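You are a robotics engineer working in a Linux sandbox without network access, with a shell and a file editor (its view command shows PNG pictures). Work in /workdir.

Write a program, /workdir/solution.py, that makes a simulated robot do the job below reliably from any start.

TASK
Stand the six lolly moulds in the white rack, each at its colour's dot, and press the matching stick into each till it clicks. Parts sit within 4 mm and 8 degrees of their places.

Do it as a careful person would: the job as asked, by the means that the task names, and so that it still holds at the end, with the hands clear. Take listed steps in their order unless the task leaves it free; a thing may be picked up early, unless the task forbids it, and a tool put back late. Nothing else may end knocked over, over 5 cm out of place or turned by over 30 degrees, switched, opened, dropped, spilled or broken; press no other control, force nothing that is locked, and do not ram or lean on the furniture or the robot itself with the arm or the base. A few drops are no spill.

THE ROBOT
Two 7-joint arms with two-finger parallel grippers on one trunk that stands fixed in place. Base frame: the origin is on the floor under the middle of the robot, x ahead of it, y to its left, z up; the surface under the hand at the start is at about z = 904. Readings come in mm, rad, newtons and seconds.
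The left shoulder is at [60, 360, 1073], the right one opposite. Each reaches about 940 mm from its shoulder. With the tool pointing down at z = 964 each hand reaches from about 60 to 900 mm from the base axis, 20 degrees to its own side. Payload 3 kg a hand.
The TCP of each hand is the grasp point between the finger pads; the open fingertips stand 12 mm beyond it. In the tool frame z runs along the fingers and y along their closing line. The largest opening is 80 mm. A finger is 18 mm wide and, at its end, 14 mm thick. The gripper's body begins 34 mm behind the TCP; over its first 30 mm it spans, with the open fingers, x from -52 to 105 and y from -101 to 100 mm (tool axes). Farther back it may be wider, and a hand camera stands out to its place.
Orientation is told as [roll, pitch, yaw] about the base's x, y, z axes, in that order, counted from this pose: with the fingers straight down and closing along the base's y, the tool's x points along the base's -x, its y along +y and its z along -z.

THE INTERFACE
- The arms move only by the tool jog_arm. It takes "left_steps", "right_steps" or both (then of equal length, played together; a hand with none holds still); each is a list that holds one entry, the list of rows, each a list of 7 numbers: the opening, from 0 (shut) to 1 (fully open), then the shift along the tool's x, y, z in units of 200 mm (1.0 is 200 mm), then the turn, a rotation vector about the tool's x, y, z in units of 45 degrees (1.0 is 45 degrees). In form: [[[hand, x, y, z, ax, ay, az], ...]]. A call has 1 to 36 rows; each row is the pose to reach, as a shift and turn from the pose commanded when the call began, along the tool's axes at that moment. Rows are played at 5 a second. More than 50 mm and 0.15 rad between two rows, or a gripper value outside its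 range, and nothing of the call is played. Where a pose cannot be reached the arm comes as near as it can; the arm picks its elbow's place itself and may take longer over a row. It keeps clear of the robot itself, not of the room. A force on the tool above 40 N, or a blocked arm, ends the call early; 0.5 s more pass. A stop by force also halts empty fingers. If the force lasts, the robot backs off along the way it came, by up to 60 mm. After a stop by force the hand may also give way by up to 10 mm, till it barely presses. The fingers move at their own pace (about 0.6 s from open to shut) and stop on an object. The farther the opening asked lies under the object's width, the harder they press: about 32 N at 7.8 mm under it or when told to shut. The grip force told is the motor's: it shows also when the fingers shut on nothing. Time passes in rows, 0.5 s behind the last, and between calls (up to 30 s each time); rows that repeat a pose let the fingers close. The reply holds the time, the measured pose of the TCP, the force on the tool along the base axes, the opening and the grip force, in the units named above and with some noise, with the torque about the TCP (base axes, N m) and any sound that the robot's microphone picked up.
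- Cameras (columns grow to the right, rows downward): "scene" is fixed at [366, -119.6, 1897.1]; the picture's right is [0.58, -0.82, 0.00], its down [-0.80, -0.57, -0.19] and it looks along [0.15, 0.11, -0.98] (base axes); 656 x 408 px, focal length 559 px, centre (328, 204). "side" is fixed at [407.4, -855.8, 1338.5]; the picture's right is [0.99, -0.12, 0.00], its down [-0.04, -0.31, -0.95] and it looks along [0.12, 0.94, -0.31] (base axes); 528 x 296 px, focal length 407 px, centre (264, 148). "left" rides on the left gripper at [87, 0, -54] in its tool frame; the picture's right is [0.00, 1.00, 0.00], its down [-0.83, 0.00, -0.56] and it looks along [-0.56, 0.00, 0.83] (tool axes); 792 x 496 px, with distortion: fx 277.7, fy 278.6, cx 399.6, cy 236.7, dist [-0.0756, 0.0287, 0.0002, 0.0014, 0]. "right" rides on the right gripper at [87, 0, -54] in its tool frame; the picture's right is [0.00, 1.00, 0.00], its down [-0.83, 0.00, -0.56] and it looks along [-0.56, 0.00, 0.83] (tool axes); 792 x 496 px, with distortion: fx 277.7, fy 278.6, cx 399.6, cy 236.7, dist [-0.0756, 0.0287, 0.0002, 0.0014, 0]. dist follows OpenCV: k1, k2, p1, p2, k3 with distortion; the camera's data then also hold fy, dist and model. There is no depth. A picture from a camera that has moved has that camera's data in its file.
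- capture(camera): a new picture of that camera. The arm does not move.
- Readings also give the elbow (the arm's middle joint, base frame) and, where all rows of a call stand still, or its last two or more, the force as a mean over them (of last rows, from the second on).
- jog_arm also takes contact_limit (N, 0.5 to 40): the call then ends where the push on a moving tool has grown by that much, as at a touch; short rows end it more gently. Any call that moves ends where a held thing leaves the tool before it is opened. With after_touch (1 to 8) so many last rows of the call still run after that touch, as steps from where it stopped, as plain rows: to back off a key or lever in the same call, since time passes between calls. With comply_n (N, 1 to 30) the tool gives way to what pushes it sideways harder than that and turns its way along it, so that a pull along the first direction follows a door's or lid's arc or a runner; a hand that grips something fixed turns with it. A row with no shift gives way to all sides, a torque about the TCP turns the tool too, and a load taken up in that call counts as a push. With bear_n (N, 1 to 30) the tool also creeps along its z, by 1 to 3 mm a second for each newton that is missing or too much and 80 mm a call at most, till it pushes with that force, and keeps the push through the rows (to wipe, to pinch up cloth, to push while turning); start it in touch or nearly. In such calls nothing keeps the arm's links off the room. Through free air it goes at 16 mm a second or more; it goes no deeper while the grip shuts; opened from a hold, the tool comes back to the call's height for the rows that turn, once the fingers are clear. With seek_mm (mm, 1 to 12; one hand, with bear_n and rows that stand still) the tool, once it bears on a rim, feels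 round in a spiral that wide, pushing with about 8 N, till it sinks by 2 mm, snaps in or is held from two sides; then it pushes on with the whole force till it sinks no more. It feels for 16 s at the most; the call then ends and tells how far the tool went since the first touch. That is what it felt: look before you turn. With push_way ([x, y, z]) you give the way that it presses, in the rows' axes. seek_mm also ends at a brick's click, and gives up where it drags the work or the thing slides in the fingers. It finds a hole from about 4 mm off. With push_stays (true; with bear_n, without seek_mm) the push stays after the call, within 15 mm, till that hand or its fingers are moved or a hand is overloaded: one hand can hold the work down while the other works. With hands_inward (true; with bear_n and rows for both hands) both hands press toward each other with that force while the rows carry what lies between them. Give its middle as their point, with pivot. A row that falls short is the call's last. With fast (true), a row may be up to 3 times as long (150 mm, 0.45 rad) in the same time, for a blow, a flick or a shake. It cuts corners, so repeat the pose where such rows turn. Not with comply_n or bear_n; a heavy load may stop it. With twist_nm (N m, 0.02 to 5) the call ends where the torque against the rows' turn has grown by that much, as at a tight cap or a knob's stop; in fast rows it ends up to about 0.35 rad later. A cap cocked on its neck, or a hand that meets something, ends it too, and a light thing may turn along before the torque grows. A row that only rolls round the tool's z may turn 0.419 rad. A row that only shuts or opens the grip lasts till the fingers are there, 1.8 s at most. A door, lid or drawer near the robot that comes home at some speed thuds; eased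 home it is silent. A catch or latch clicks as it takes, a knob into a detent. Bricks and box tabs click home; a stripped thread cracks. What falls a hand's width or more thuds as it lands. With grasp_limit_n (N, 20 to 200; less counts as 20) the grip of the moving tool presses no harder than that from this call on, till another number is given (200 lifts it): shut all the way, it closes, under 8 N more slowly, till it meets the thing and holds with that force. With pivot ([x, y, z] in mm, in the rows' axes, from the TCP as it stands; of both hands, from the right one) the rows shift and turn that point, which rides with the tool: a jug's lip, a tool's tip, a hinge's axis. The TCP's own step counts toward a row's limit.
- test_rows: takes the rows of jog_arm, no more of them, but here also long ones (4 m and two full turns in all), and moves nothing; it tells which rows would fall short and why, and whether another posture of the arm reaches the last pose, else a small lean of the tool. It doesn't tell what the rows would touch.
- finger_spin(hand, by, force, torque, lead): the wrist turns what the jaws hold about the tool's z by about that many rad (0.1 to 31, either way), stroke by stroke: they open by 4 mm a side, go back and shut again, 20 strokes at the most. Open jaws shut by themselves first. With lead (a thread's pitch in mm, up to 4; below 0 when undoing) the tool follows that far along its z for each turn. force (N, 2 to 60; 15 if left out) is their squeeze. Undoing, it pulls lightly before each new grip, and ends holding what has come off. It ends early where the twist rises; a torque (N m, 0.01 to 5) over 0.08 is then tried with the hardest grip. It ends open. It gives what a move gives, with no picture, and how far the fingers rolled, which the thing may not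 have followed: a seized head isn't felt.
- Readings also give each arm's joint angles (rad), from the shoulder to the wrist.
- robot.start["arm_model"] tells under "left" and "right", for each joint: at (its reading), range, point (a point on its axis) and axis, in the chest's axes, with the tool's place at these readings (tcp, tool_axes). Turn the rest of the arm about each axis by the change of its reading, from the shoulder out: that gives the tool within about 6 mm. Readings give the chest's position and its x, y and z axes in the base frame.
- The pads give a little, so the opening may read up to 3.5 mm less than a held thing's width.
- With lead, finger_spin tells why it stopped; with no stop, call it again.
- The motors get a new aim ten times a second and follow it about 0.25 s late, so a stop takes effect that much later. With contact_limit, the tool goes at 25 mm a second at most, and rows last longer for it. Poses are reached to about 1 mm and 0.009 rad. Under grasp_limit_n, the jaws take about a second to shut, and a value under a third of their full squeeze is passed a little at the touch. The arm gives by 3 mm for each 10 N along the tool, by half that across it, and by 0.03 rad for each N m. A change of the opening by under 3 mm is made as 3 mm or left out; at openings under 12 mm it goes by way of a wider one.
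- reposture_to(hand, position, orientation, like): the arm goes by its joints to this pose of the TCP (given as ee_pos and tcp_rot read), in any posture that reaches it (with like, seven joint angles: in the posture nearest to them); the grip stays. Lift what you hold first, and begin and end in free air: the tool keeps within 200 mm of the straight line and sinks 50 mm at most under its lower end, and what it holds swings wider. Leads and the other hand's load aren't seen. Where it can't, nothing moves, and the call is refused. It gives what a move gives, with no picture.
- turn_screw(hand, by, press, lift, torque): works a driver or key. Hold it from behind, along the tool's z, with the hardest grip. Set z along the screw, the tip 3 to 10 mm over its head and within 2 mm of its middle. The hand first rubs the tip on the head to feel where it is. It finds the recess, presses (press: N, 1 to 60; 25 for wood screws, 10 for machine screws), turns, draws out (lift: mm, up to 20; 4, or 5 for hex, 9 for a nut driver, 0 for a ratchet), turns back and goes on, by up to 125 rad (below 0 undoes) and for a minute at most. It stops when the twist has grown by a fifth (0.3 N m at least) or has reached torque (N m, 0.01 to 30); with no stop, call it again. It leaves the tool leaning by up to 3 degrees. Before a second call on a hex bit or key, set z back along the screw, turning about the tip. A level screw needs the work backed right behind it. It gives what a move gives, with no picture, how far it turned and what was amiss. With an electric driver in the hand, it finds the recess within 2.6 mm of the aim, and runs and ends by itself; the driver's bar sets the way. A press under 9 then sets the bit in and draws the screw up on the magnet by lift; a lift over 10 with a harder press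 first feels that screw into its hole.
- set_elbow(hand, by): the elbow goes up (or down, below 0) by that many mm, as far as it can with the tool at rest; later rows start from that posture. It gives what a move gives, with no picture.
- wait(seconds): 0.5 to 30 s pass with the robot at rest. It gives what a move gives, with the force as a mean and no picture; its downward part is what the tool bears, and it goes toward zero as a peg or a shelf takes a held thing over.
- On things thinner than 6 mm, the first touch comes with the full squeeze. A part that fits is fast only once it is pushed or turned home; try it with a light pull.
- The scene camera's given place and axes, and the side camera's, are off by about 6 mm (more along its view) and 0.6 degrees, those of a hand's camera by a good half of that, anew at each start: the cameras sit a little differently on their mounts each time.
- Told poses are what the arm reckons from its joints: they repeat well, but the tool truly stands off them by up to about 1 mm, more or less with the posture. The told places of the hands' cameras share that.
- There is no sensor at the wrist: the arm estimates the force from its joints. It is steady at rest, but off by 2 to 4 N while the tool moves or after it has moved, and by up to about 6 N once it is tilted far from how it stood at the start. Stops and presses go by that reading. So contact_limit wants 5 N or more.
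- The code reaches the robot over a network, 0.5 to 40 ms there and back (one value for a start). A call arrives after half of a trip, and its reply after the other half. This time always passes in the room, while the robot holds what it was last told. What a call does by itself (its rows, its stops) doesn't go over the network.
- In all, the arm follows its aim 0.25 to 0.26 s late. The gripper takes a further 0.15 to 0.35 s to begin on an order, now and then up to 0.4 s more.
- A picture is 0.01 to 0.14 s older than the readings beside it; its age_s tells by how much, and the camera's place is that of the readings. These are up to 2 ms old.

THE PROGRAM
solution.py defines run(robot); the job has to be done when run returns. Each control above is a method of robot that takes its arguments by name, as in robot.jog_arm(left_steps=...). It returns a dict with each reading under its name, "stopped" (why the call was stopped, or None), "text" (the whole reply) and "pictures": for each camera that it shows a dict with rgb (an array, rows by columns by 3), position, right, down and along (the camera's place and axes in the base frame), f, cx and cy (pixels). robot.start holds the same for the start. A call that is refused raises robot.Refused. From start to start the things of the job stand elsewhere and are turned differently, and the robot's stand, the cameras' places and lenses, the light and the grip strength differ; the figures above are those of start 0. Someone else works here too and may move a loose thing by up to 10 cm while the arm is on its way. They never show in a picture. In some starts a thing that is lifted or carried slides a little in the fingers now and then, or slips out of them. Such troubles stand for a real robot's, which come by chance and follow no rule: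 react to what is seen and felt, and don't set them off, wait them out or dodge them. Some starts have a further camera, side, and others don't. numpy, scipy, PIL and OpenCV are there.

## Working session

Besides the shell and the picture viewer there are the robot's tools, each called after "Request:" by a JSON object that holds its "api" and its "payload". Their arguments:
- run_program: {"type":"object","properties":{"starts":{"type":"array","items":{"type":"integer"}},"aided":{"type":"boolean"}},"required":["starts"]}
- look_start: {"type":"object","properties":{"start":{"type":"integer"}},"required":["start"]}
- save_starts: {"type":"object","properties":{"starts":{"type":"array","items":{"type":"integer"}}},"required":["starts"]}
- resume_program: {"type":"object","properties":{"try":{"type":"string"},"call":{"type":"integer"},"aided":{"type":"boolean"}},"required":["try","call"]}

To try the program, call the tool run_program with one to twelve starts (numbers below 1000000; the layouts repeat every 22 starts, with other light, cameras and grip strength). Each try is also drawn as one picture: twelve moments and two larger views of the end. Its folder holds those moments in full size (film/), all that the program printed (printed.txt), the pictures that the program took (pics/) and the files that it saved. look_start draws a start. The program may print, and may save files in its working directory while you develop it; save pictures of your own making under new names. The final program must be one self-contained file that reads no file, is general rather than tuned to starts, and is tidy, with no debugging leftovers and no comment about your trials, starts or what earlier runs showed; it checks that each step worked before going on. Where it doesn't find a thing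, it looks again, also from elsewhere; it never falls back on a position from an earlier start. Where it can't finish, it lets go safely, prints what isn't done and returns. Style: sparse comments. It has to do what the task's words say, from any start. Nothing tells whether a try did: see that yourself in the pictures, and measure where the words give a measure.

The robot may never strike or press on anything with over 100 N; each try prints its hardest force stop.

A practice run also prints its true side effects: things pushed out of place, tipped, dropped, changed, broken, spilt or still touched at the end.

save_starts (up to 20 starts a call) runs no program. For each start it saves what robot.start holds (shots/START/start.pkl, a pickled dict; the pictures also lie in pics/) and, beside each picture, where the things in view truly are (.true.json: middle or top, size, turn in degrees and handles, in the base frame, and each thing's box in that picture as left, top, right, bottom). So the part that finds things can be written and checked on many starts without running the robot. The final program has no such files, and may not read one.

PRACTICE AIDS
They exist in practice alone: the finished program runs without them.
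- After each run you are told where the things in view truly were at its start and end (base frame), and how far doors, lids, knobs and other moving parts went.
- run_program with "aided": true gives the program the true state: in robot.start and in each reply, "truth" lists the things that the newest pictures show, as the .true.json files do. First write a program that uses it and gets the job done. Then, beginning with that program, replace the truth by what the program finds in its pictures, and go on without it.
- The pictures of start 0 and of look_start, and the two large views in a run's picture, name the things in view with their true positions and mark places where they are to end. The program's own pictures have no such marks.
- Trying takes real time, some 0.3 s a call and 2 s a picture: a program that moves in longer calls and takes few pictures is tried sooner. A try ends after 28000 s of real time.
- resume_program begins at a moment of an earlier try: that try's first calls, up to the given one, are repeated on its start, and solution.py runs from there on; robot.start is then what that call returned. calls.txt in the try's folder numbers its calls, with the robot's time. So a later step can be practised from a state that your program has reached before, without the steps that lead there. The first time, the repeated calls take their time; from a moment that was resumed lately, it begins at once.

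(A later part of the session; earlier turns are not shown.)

Request:
{"api": "run_program", "payload": {"starts": [2033,2034,2035,2036,2037,2038,2039,2040], "aided": false}}

```text
start 2033: the program ran to its end; ended at 700 s after 289 calls; force stops 0; side effects: none; picture: runs/039_start2033/film.png
truly, at the start (base frame, mm): red lolly mould middle [763.0, -22.0, 954.0], turned -90.0 degrees; orange lolly mould middle [769.0, -231.0, 914.0], turned -161.0 degrees; yellow lolly mould middle [763.0, 140.0, 954.0], turned -90.0 degrees; green lolly mould middle [724.0, -76.0, 954.0], turned 88.0 degrees; blue lolly mould middle [763.0, 32.0, 954.0], turned -90.0 degrees; purple lolly mould middle [763.0, 86.0, 954.0], turned -90.0 degrees; red lolly stick middle [585.0, -118.0, 929.0], turned -13.0 degrees; orange lolly stick middle [571.0, 189.0, 929.0], turned 54.0 degrees; yellow lolly stick middle [444.0, -132.0, 919.0], turned -81.0 degrees; green lolly stick middle [372.0, 145.0, 927.0], turned 129.0 degrees; blue lolly stick middle [534.0, -22.0, 965.0], turned -90.0 degrees; purple lolly stick middle [534.0, 32.0, 965.0], turned -90.0 degrees; toaster lever middle [661.0, 330.0, 1030.0], slid to -0.0 (shut 0.0, open 76.0); toaster browning dial middle [552.0, 300.0, 942.0], turned to 100.0 degrees (shut 0.0, open 250.0); toaster middle [692.0, 330.0, 999.0], turned -90.0 degrees; toaster cancel button middle [555.0, 360.0, 942.0], slid to -0.0 (shut 0.0, open 2.0)
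truly, at the end (base frame, mm): red lolly mould middle [656.0, 140.0, 961.0], turned -90.0 degrees; orange lolly mould middle [655.0, 88.0, 961.0], turned 90.0 degrees; yellow lolly mould middle [656.0, 34.0, 961.0], turned -90.0 degrees; green lolly mould middle [655.0, -21.0, 961.0], turned 90.0 degrees; blue lolly mould middle [654.0, -76.0, 961.0], turned -90.0 degrees; purple lolly mould middle [655.0, -128.0, 961.0], turned -90.0 degrees; red lolly stick middle [656.0, 139.0, 999.0], turned 90.0 degrees; orange lolly stick middle [655.0, 87.0, 998.0], turned 90.0 degrees; yellow lolly stick middle [656.0, 33.0, 998.0], turned 90.0 degrees; green lolly stick middle [655.0, -21.0, 998.0], turned -91.0 degrees; blue lolly stick middle [654.0, -75.0, 998.0], turned -90.0 degrees; purple lolly stick middle [655.0, -129.0, 999.0], turned -90.0 degrees; kitchen scale tare button middle [519.0, -376.0, 923.0], slid to -0.0 (shut 0.0, open 2.0); mug middle [555.0, -500.0, 951.0], turned -110.0 degrees; toaster cancel button middle [555.0, 360.0, 942.0], slid to -0.0 (shut 0.0, open 2.0); toaster browning dial middle [552.0, 300.0, 942.0], turned to 100.0 degrees (shut 0.0, open 250.0)
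truly, parts that move: toaster lever slides from 0 (shut) to 76 (open) mm: -0 at the start, -0 to -0 on the way, -0 at the end; toaster browning dial turns from 0 (shut) to 250 (open) degrees: 100 at the start, 100 to 100 on the way, 100 at the end; toaster cancel button slides from 0 (shut) to 2 (open) mm: -0 at the start, -0 to -0 on the way, -0 at the end; dial turns from 0 (shut) to 355 (open) degrees: 0 at the start, 0 to 0 on the way, 0 at the end; kitchen scale tare button slides from 0 (shut) to 2 (open) mm: -0 at the start, -0 to -0 on the way, -0 at the end; top drawer slides from 0 (shut) to 475 (open) mm: 0 at the start, 0 to 0 on the way, 0 at the end; second drawer slides from 0 (shut) to 475 (open) mm: 0 at the start, 0 to 0 on the way, 0 at the end
All six moulds stand in the rack with their sticks in.

start 2034: the program ran to its end; ended at 674 s after 299 calls; force stops 0; side effects: none; picture: runs/039_start2034/film.png
truly, at the start (base frame, mm): red lolly mould middle [763.0, -122.0, 954.0], turned -90.0 degrees; orange lolly mould middle [763.0, -230.0, 954.0], turned -90.0 degrees; yellow lolly mould middle [724.0, 105.0, 944.0], turned 177.0 degrees; green lolly mould middle [763.0, -176.0, 954.0], turned -90.0 degrees; blue lolly mould middle [763.0, -68.0, 954.0], turned -90.0 degrees; purple lolly mould middle [763.0, -14.0, 954.0], turned -90.0 degrees; red lolly stick middle [534.0, -176.0, 965.0], turned -90.0 degrees; orange lolly stick middle [528.0, 116.0, 919.0], turned 108.0 degrees; yellow lolly stick middle [541.0, -318.0, 924.0], turned 178.0 degrees; green lolly stick middle [350.0, -93.0, 919.0], turned 6.0 degrees; blue lolly stick middle [534.0, -122.0, 965.0], turned -90.0 degrees; purple lolly stick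 middle [534.0, -68.0, 965.0], turned -90.0 degrees; toaster lever middle [661.0, 230.0, 1030.0], slid to -0.0 (shut 0.0, open 76.0); toaster middle [692.0, 230.0, 999.0], turned -90.0 degrees; toaster browning dial middle [552.0, 200.0, 942.0], turned to 100.0 degrees (shut 0.0, open 250.0); kitchen scale middle [610.0, -430.0, 913.0], turned -96.0 degrees
truly, at the end (base frame, mm): red lolly mould middle [653.0, 40.0, 961.0], turned -90.0 degrees; orange lolly mould middle [653.0, -14.0, 961.0], turned -90.0 degrees; yellow lolly mould middle [654.0, -69.0, 961.0], turned -90.0 degrees; green lolly mould middle [654.0, -122.0, 961.0], turned 90.0 degrees; blue lolly mould middle [653.0, -177.0, 961.0], turned -90.0 degrees; purple lolly mould middle [654.0, -230.0, 961.0], turned -90.0 degrees; red lolly stick middle [653.0, 40.0, 998.0], turned -90.0 degrees; orange lolly stick middle [653.0, -15.0, 998.0], turned 90.0 degrees; yellow lolly stick middle [654.0, -70.0, 998.0], turned -90.0 degrees; green lolly stick middle [654.0, -121.0, 998.0], turned -90.0 degrees; blue lolly stick middle [653.0, -176.0, 998.0], turned -90.0 degrees; purple lolly stick middle [654.0, -230.0, 999.0], turned -90.0 degrees; kitchen scale tare button middle [519.0, -476.0, 923.0], slid to -0.0 (shut 0.0, open 2.0); kettle switch middle [574.0, 452.0, 942.0], turned to 0.0 degrees (shut 0.0, open 14.0); kettle lid middle [671.0, 504.0, 1119.0], turned to -0.0 degrees (shut 0.0, open 82.0); mug middle [555.0, -600.0, 951.0], turned -110.0 degrees
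truly, parts that move: toaster lever slides from 0 (shut) to 76 (open) mm: -0 at the start, -0 to -0 on the way, -0 at the end; toaster browning dial turns from 0 (shut) to 250 (open) degrees: 100 at the start, 100 to 100 on the way, 100 at the end; kitchen scale tare button slides from 0 (shut) to 2 (open) mm: -0 at the start, -0 to -0 on the way, -0 at the end; kettle switch turns from 0 (shut) to 14 (open) degrees: 0 at the start, 0 to 0 on the way, 0 at the end; kettle lid turns from 0 (shut) to 82 (open) degrees: -0 at the start, -0 to -0 on the way, -0 at the end; dial turns from 0 (shut) to 355 (open) degrees: 0 at the start, 0 to 0 on the way, 0 at the end; toaster cancel button slides from 0 (shut) to 2 (open) mm: -0 at the start, -0 to -0 on the way, -0 at the end
Looking again, since the left hand has lost its load.
Looking again, since the right hand has lost its load.
All six moulds stand in the rack with their sticks in.

start 2035: the program ran to its end; ended at 621 s after 275 calls; force stops 0; side effects: none; picture: runs/039_start2035/film.png
truly, at the start (base frame, mm): red lolly mould middle [763.0, -122.0, 954.0], turned -90.0 degrees; orange lolly mould middle [763.0, -230.0, 954.0], turned -90.0 degrees; yellow lolly mould middle [836.0, 57.0, 914.0], turned -92.0 degrees; green lolly mould middle [763.0, -176.0, 954.0], turned -90.0 degrees; blue lolly mould middle [763.0, -68.0, 954.0], turned -90.0 degrees; purple lolly mould middle [847.0, -20.0, 914.0], turned 103.0 degrees; red lolly stick middle [534.0, -176.0, 965.0], turned -90.0 degrees; orange lolly stick middle [433.0, -3.0, 919.0], turned 17.0 degrees; yellow lolly stick middle [534.0, -230.0, 965.0], turned -90.0 degrees; green lolly stick middle [534.0, -14.0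, 965.0], turned -90.0 degrees; blue lolly stick middle [534.0, -122.0, 965.0], turned -90.0 degrees; purple lolly stick middle [534.0, -68.0, 965.0], turned -90.0 degrees; toaster browning dial middle [552.0, 200.0, 942.0], turned to 100.0 degrees (shut 0.0, open 250.0); toaster lever middle [661.0, 230.0, 1030.0], slid to -0.0 (shut 0.0, open 76.0); toaster cancel button middle [555.0, 260.0, 942.0], slid to -0.0 (shut 0.0, open 2.0); toaster middle [692.0, 230.0, 999.0], turned -90.0 degrees
truly, at the end (base frame, mm): red lolly mould middle [652.0, 40.0, 961.0], turned -90.0 degrees; orange lolly mould middle [652.0, -13.0, 961.0], turned -90.0 degrees; yellow lolly mould middle [652.0, -68.0, 961.0], turned -90.0 degrees; green lolly mould middle [652.0, -122.0, 961.0], turned 90.0 degrees; blue lolly mould middle [654.0, -176.0, 961.0], turned -90.0 degrees; purple lolly mould middle [654.0, -229.0, 961.0], turned 90.0 degrees; red lolly stick middle [652.0, 41.0, 998.0], turned -90.0 degrees; orange lolly stick middle [652.0, -14.0, 998.0], turned -89.0 degrees; yellow lolly stick middle [653.0, -69.0, 999.0], turned -90.0 degrees; green lolly stick middle [652.0, -122.0, 998.0], turned -90.0 degrees; blue lolly stick middle [654.0, -176.0, 998.0], turned -90.0 degrees; purple lolly stick middle [654.0, -229.0, 998.0], turned -90.0 degrees; kitchen scale tare button middle [519.0, -476.0, 923.0], slid to -0.0 (shut 0.0, open 2.0); kettle switch middle [574.0, 452.0, 942.0], turned to 0.0 degrees (shut 0.0, open 14.0); kettle lid middle [671.0, 504.0, 1119.0], turned to -0.0 degrees (shut 0.0, open 82.0); mug middle [555.0, -600.0, 951.0], turned -110.0 degrees
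truly, parts that move: toaster browning dial turns from 0 (shut) to 250 (open) degrees: 100 at the start, 100 to 100 on the way, 100 at the end; toaster lever slides from 0 (shut) to 76 (open) mm: -0 at the start, -0 to -0 on the way, -0 at the end; toaster cancel button slides from 0 (shut) to 2 (open) mm: -0 at the start, -0 to -0 on the way, -0 at the end; kitchen scale tare button slides from 0 (shut) to 2 (open) mm: -0 at the start, -0 to -0 on the way, -0 at the end; kettle switch turns from 0 (shut) to 14 (open) degrees: 0 at the start, 0 to 0 on the way, 0 at the end; kettle lid turns from 0 (shut) to 82 (open) degrees: -0 at the start, -0 to -0 on the way, -0 at the end; dial turns from 0 (shut) to 355 (open) degrees: 0 at the start, 0 to 0 on the way, 0 at the end; top drawer slides from 0 (shut) to 475 (open) mm: 0 at the start, 0 to 0 on the way, 0 at the end
All six moulds stand in the rack with their sticks in.

start 2036: the program ran to its end; ended at 567 s after 263 calls; force stops 0; side effects: none; picture: runs/039_start2036/film.png
truly, at the start (base frame, mm): red lolly mould middle [713.0, -172.0, 954.0], turned -90.0 degrees; orange lolly mould middle [729.0, -384.0, 922.0], turned 94.0 degrees; yellow lolly mould middle [713.0, -10.0, 954.0], turned -90.0 degrees; green lolly mould middle [668.0, -264.0, 954.0], turned -90.0 degrees; blue lolly mould middle [713.0, -118.0, 954.0], turned -90.0 degrees; purple lolly mould middle [713.0, -64.0, 954.0], turned -90.0 degrees; red lolly stick middle [484.0, -226.0, 965.0], turned -90.0 degrees; orange lolly stick middle [464.0, 100.0, 927.0], turned 141.0 degrees; yellow lolly stick middle [494.0, -362.0, 927.0], turned -93.0 degrees; green lolly stick middle [484.0, -64.0, 965.0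], turned -90.0 degrees; blue lolly stick middle [484.0, -172.0, 965.0], turned -90.0 degrees; purple lolly stick middle [484.0, -118.0, 965.0], turned -90.0 degrees; toaster lever middle [611.0, 180.0, 1030.0], slid to -0.0 (shut 0.0, open 76.0); toaster browning dial middle [502.0, 150.0, 942.0], turned to 100.0 degrees (shut 0.0, open 250.0); toaster cancel button middle [505.0, 210.0, 942.0], slid to -0.0 (shut 0.0, open 2.0); toaster middle [642.0, 180.0, 999.0], turned -90.0 degrees
truly, at the end (base frame, mm): red lolly mould middle [605.0, -10.0, 961.0], turned -90.0 degrees; orange lolly mould middle [603.0, -64.0, 961.0], turned 90.0 degrees; yellow lolly mould middle [605.0, -118.0, 961.0], turned -90.0 degrees; green lolly mould middle [604.0, -172.0, 961.0], turned -90.0 degrees; blue lolly mould middle [604.0, -227.0, 961.0], turned -90.0 degrees; purple lolly mould middle [604.0, -280.0, 961.0], turned -90.0 degrees; red lolly stick middle [605.0, -10.0, 998.0], turned -90.0 degrees; orange lolly stick middle [603.0, -65.0, 998.0], turned 89.0 degrees; yellow lolly stick middle [605.0, -118.0, 999.0], turned 89.0 degrees; green lolly stick middle [604.0, -171.0, 999.0], turned -90.0 degrees; blue lolly stick middle [604.0, -226.0, 999.0], turned -89.0 degrees; purple lolly stick middle [604.0, -279.0, 998.0], turned -90.0 degrees; kettle lid middle [621.0, 455.0, 1119.0], turned to -0.0 degrees (shut 0.0, open 82.0); kettle switch middle [523.0, 403.0, 942.0], turned to 0.0 degrees (shut 0.0, open 14.0); kitchen scale tare button middle [469.0, -526.0, 923.0], slid to -0.0 (shut 0.0, open 2.0); kettle middle [620.0, 427.0, 1018.0], turned -90.0 degrees
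truly, parts that move: toaster lever slides from 0 (shut) to 76 (open) mm: -0 at the start, -0 to -0 on the way, -0 at the end; toaster browning dial turns from 0 (shut) to 250 (open) degrees: 100 at the start, 100 to 100 on the way, 100 at the end; toaster cancel button slides from 0 (shut) to 2 (open) mm: -0 at the start, -0 to -0 on the way, -0 at the end; dial turns from 0 (shut) to 355 (open) degrees: 0 at the start, 0 to 0 on the way, 0 at the end; kitchen scale tare button slides from 0 (shut) to 2 (open) mm: -0 at the start, -0 to -0 on the way, -0 at the end; kettle lid turns from 0 (shut) to 82 (open) degrees: -0 at the start, -0 to -0 on the way, -0 at the end; kettle switch turns from 0 (shut) to 14 (open) degrees: 0 at the start, 0 to 0 on the way, 0 at the end; top drawer slides from 0 (shut) to 475 (open) mm: 0 at the start, 0 to 0 on the way, 0 at the end
All six moulds stand in the rack with their sticks in.

start 2037: the program ran to its end; ended at 1088 s after 440 calls; force stops 0; side effects: none; picture: runs/039_start2037/film.png
truly, at the start (base frame, mm): red lolly mould middle [763.0, -22.0, 954.0], turned -90.0 degrees; orange lolly mould middle [763.0, -130.0, 954.0], turned -90.0 degrees; yellow lolly mould middle [758.0, 215.0, 947.0], turned 38.0 degrees; green lolly mould middle [763.0, -76.0, 954.0], turned -90.0 degrees; blue lolly mould middle [763.0, 32.0, 954.0], turned -90.0 degrees; purple lolly mould middle [763.0, 86.0, 954.0], turned -90.0 degrees; red lolly stick middle [534.0, -76.0, 965.0], turned -90.0 degrees; orange lolly stick middle [534.0, 140.0, 965.0], turned -90.0 degrees; yellow lolly stick middle [534.0, -130.0, 965.0], turned -90.0 degrees; green lolly stick middle [534.0, 86.0, 965.0], turned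 -90.0 degrees; blue lolly stick middle [534.0, -22.0, 965.0], turned -90.0 degrees; purple lolly stick middle [534.0, 32.0, 965.0], turned -90.0 degrees; toaster lever middle [661.0, 330.0, 1030.0], slid to -0.0 (shut 0.0, open 76.0); toaster browning dial middle [552.0, 300.0, 942.0], turned to 100.0 degrees (shut 0.0, open 250.0); kitchen scale tare button middle [519.0, -376.0, 923.0], slid to -0.0 (shut 0.0, open 2.0); toaster middle [692.0, 330.0, 999.0], turned -90.0 degrees
truly, at the end (base frame, mm): red lolly mould middle [654.0, 141.0, 961.0], turned 90.0 degrees; orange lolly mould middle [654.0, 88.0, 961.0], turned -90.0 degrees; yellow lolly mould middle [654.0, 33.0, 961.0], turned -90.0 degrees; green lolly mould middle [654.0, -20.0, 961.0], turned 90.0 degrees; blue lolly mould middle [655.0, -75.0, 961.0], turned -90.0 degrees; purple lolly mould middle [654.0, -129.0, 961.0], turned -90.0 degrees; red lolly stick middle [654.0, 141.0, 998.0], turned -91.0 degrees; orange lolly stick middle [654.0, 87.0, 998.0], turned -90.0 degrees; yellow lolly stick middle [654.0, 33.0, 998.0], turned -90.0 degrees; green lolly stick middle [654.0, -20.0, 999.0], turned -90.0 degrees; blue lolly stick middle [655.0, -75.0, 999.0], turned -90.0 degrees; purple lolly stick middle [654.0, -129.0, 998.0], turned -90.0 degrees; kitchen scale tare button middle [519.0, -376.0, 923.0], slid to -0.0 (shut 0.0, open 2.0); mug middle [555.0, -500.0, 951.0], turned -110.0 degrees; toaster cancel button middle [555.0, 360.0, 942.0], slid to -0.0 (shut 0.0, open 2.0); toaster browning dial middle [552.0, 300.0, 942.0], turned to 100.0 degrees (shut 0.0, open 250.0)
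truly, parts that move: toaster lever slides from 0 (shut) to 76 (open) mm: -0 at the start, -0 to -0 on the way, -0 at the end; toaster browning dial turns from 0 (shut) to 250 (open) degrees: 100 at the start, 100 to 100 on the way, 100 at the end; kitchen scale tare button slides from 0 (shut) to 2 (open) mm: -0 at the start, -0 to -0 on the way, -0 at the end; toaster cancel button slides from 0 (shut) to 2 (open) mm: -0 at the start, -0 to -0 on the way, -0 at the end; dial turns from 0 (shut) to 355 (open) degrees: 0 at the start, 0 to 0 on the way, 0 at the end; kettle switch turns from 0 (shut) to 14 (open) degrees: 0 at the start, 0 to 0 on the way, 0 at the end
Looking again, since the yellow mould is hard to make out.
Looking again, since there is no free way with the orange mould.
Looking again, since the right hand has lost its load.
Looking again, since the right hand has lost its load.
Looking again, since the left hand has lost its load.
All six moulds stand in the rack with their sticks in.

start 2038: the program ran to its end; ended at 395 s after 213 calls; force stops 0; side effects: none; picture: runs/039_start2038/film.png
truly, at the start (base frame, mm): red lolly mould middle [713.0, -122.0, 954.0], turned -90.0 degrees; orange lolly mould middle [713.0, -230.0, 954.0], turned -90.0 degrees; yellow lolly mould middle [713.0, 40.0, 954.0], turned -90.0 degrees; green lolly mould middle [669.0, -197.0, 954.0], turned -77.0 degrees; blue lolly mould middle [713.0, -68.0, 954.0], turned -90.0 degrees; purple lolly mould middle [713.0, -14.0, 954.0], turned -90.0 degrees; red lolly stick middle [484.0, -176.0, 965.0], turned -90.0 degrees; orange lolly stick middle [484.0, 40.0, 965.0], turned -90.0 degrees; yellow lolly stick middle [491.0,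 -292.0, 951.0], turned 97.0 degrees; green lolly stick middle [527.0, -20.0, 929.0], turned -175.0 degrees; blue lolly stick middle [484.0, -122.0, 965.0], turned -90.0 degrees; purple lolly stick middle [484.0, -68.0, 965.0], turned -90.0 degrees; toaster lever middle [611.0, 230.0, 1030.0], slid to -0.0 (shut 0.0, open 76.0); toaster browning dial middle [502.0, 200.0, 942.0], turned to 100.0 degrees (shut 0.0, open 250.0); toaster cancel button middle [505.0, 260.0, 942.0], slid to -0.0 (shut 0.0, open 2.0); toaster middle [642.0, 230.0, 999.0], turned -90.0 degrees
truly, at the end (base frame, mm): red lolly mould middle [603.0, 40.0, 961.0], turned -90.0 degrees; orange lolly mould middle [604.0, -15.0, 961.0], turned 91.0 degrees; yellow lolly mould middle [604.0, -68.0, 961.0], turned -90.0 degrees; green lolly mould middle [604.0, -123.0, 961.0], turned -90.0 degrees; blue lolly mould middle [604.0, -177.0, 961.0], turned -90.0 degrees; purple lolly mould middle [603.0, -230.0, 961.0], turned -89.0 degrees; red lolly stick middle [603.0, 39.0, 998.0], turned -90.0 degrees; orange lolly stick middle [603.0, -15.0, 998.0], turned -89.0 degrees; yellow lolly stick middle [604.0, -68.0, 998.0], turned -90.0 degrees; green lolly stick middle [604.0, -123.0, 998.0], turned 90.0 degrees; blue lolly stick middle [604.0, -176.0, 998.0], turned -90.0 degrees; purple lolly stick middle [603.0, -231.0, 998.0], turned -89.0 degrees; kitchen scale tare button middle [469.0, -476.0, 923.0], slid to -0.0 (shut 0.0, open 2.0); kettle lid middle [621.0, 505.0, 1119.0], turned to -0.0 degrees (shut 0.0, open 82.0); kettle switch middle [523.0, 453.0, 942.0], turned to 0.0 degrees (shut 0.0, open 14.0); mug middle [505.0, -600.0, 951.0], turned -110.0 degrees
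truly, parts that move: toaster lever slides from 0 (shut) to 76 (open) mm: -0 at the start, -0 to -0 on the way, -0 at the end; toaster browning dial turns from 0 (shut) to 250 (open) degrees: 100 at the start, 100 to 100 on the way, 100 at the end; toaster cancel button slides from 0 (shut) to 2 (open) mm: -0 at the start, -0 to -0 on the way, -0 at the end; dial turns from 0 (shut) to 355 (open) degrees: 0 at the start, 0 to 0 on the way, 0 at the end; kitchen scale tare button slides from 0 (shut) to 2 (open) mm: -0 at the start, -0 to -0 on the way, -0 at the end; kettle lid turns from 0 (shut) to 82 (open) degrees: -0 at the start, -0 to -0 on the way, -0 at the end; kettle switch turns from 0 (shut) to 14 (open) degrees: 0 at the start, 0 to 0 on the way, 0 at the end
All six moulds stand in the rack with their sticks in.

start 2039: the program ran to its end; ended at 496 s after 231 calls; force stops 0; side effects: none; picture: runs/039_start2039/film.png
truly, at the start (base frame, mm): red lolly mould middle [763.0, -172.0, 954.0], turned -90.0 degrees; orange lolly mould middle [763.0, -280.0, 954.0], turned -90.0 degrees; yellow lolly mould middle [801.0, 54.0, 944.0], turned 85.0 degrees; green lolly mould middle [763.0, -226.0, 954.0], turned -90.0 degrees; blue lolly mould middle [763.0, -118.0, 954.0], turned -90.0 degrees; purple lolly mould middle [763.0, -64.0, 954.0], turned -90.0 degrees; red lolly stick middle [534.0, -226.0, 965.0], turned -90.0 degrees; orange lolly stick middle [582.0, -34.0, 929.0], turned 166.0 degrees; yellow lolly stick middle [540.0, -362.0, 924.0], turned 178.0 degrees; green lolly stick middle [534.0, -64.0, 965.0], turned -90.0 degrees; blue lolly stick middle [534.0, -172.0, 965.0], turned -90.0 degrees; purple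 lolly stick middle [534.0, -118.0, 965.0], turned -90.0 degrees; toaster lever middle [661.0, 180.0, 1030.0], slid to -0.0 (shut 0.0, open 76.0); toaster browning dial middle [552.0, 150.0, 942.0], turned to 100.0 degrees (shut 0.0, open 250.0); toaster cancel button middle [555.0, 210.0, 942.0], slid to -0.0 (shut 0.0, open 2.0); kitchen scale middle [610.0, -480.0, 913.0], turned -96.0 degrees
truly, at the end (base frame, mm): red lolly mould middle [654.0, -11.0, 961.0], turned -90.0 degrees; orange lolly mould middle [653.0, -65.0, 961.0], turned -90.0 degrees; yellow lolly mould middle [653.0, -120.0, 961.0], turned -90.0 degrees; green lolly mould middle [654.0, -172.0, 961.0], turned 90.0 degrees; blue lolly mould middle [654.0, -227.0, 961.0], turned -90.0 degrees; purple lolly mould middle [654.0, -280.0, 961.0], turned -90.0 degrees; red lolly stick middle [654.0, -11.0, 999.0], turned -90.0 degrees; orange lolly stick middle [653.0, -66.0, 998.0], turned 90.0 degrees; yellow lolly stick middle [653.0, -119.0, 998.0], turned -90.0 degrees; green lolly stick middle [654.0, -171.0, 999.0], turned -90.0 degrees; blue lolly stick middle [654.0, -227.0, 998.0], turned -90.0 degrees; purple lolly stick middle [654.0, -281.0, 998.0], turned -90.0 degrees; kitchen scale tare button middle [519.0, -526.0, 923.0], slid to -0.0 (shut 0.0, open 2.0); kettle lid middle [671.0, 455.0, 1119.0], turned to -0.0 degrees (shut 0.0, open 82.0); kettle switch middle [573.0, 403.0, 942.0], turned to 0.0 degrees (shut 0.0, open 14.0); mug middle [555.0, -650.0, 951.0], turned -110.0 degrees
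truly, parts that move: toaster lever slides from 0 (shut) to 76 (open) mm: -0 at the start, -0 to -0 on the way, -0 at the end; toaster browning dial turns from 0 (shut) to 250 (open) degrees: 100 at the start, 100 to 100 on the way, 100 at the end; toaster cancel button slides from 0 (shut) to 2 (open) mm: -0 at the start, -0 to -0 on the way, -0 at the end; kitchen scale tare button slides from 0 (shut) to 2 (open) mm: -0 at the start, -0 to -0 on the way, -0 at the end; kettle lid turns from 0 (shut) to 82 (open) degrees: -0 at the start, -0 to -0 on the way, -0 at the end; kettle switch turns from 0 (shut) to 14 (open) degrees: 0 at the start, 0 to 0 on the way, 0 at the end; dial turns from 0 (shut) to 355 (open) degrees: 0 at the start, 0 to 0 on the way, 0 at the end
All six moulds stand in the rack with their sticks in.

start 2040: the program ran to its end; ended at 794 s after 301 calls; force stops 0; side effects: none; picture: runs/039_start2040/film.png
truly, at the start (base frame, mm): red lolly mould middle [763.0, -22.0, 954.0], turned -90.0 degrees; orange lolly mould middle [763.0, -130.0, 954.0], turned -90.0 degrees; yellow lolly mould middle [759.0, 213.0, 947.0], turned 90.0 degrees; green lolly mould middle [763.0, -76.0, 954.0], turned -90.0 degrees; blue lolly mould middle [763.0, 32.0, 954.0], turned -90.0 degrees; purple lolly mould middle [859.0, 91.0, 914.0], turned -87.0 degrees; red lolly stick middle [573.0, -74.0, 929.0], turned 13.0 degrees; orange lolly stick middle [423.0, 228.0, 919.0], turned 59.0 degrees; yellow lolly stick middle [577.0, -206.0, 923.0], turned -163.0 degrees; green lolly stick middle [534.0, 86.0, 965.0], turned -90.0 degrees; blue lolly stick middle [581.0, 7.0, 929.0], turned 13.0 degrees; purple lolly stick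 middle [534.0, 32.0, 965.0], turned -90.0 degrees; toaster lever middle [661.0, 330.0, 1030.0], slid to -0.0 (shut 0.0, open 76.0); toaster middle [692.0, 330.0, 999.0], turned -90.0 degrees; toaster browning dial middle [552.0, 300.0, 942.0], turned to 100.0 degrees (shut 0.0, open 250.0); kitchen scale middle [610.0, -330.0, 913.0], turned -96.0 degrees
truly, at the end (base frame, mm): red lolly mould middle [655.0, 140.0, 961.0], turned 90.0 degrees; orange lolly mould middle [655.0, 86.0, 961.0], turned -90.0 degrees; yellow lolly mould middle [653.0, 31.0, 961.0], turned 90.0 degrees; green lolly mould middle [653.0, -22.0, 961.0], turned -90.0 degrees; blue lolly mould middle [654.0, -76.0, 961.0], turned -90.0 degrees; purple lolly mould middle [654.0, -131.0, 961.0], turned -90.0 degrees; red lolly stick middle [655.0, 140.0, 998.0], turned 89.0 degrees; orange lolly stick middle [655.0, 87.0, 998.0], turned -90.0 degrees; yellow lolly stick middle [653.0, 32.0, 998.0], turned -90.0 degrees; green lolly stick middle [653.0, -23.0, 999.0], turned -90.0 degrees; blue lolly stick middle [654.0, -75.0, 999.0], turned 90.0 degrees; purple lolly stick middle [654.0, -131.0, 998.0], turned -90.0 degrees; kitchen scale tare button middle [519.0, -376.0, 923.0], slid to -0.0 (shut 0.0, open 2.0); mug middle [555.0, -500.0, 951.0], turned -110.0 degrees; toaster cancel button middle [555.0, 360.0, 942.0], slid to -0.0 (shut 0.0, open 2.0); toaster browning dial middle [552.0, 300.0, 942.0], turned to 100.0 degrees (shut 0.0, open 250.0)
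truly, parts that move: toaster lever slides from 0 (shut) to 76 (open) mm: -0 at the start, -0 to -0 on the way, -0 at the end; toaster browning dial turns from 0 (shut) to 250 (open) degrees: 100 at the start, 100 to 100 on the way, 100 at the end; kitchen scale tare button slides from 0 (shut) to 2 (open) mm: -0 at the start, -0 to -0 on the way, -0 at the end; dial turns from 0 (shut) to 355 (open) degrees: 0 at the start, 0 to 0 on the way, 0 at the end; toaster cancel button slides from 0 (shut) to 2 (open) mm: -0 at the start, -0 to -0 on the way, -0 at the end; kettle switch turns from 0 (shut) to 14 (open) degrees: 0 at the start, 0 to 0 on the way, 0 at the end
All six moulds stand in the rack with their sticks in.
```

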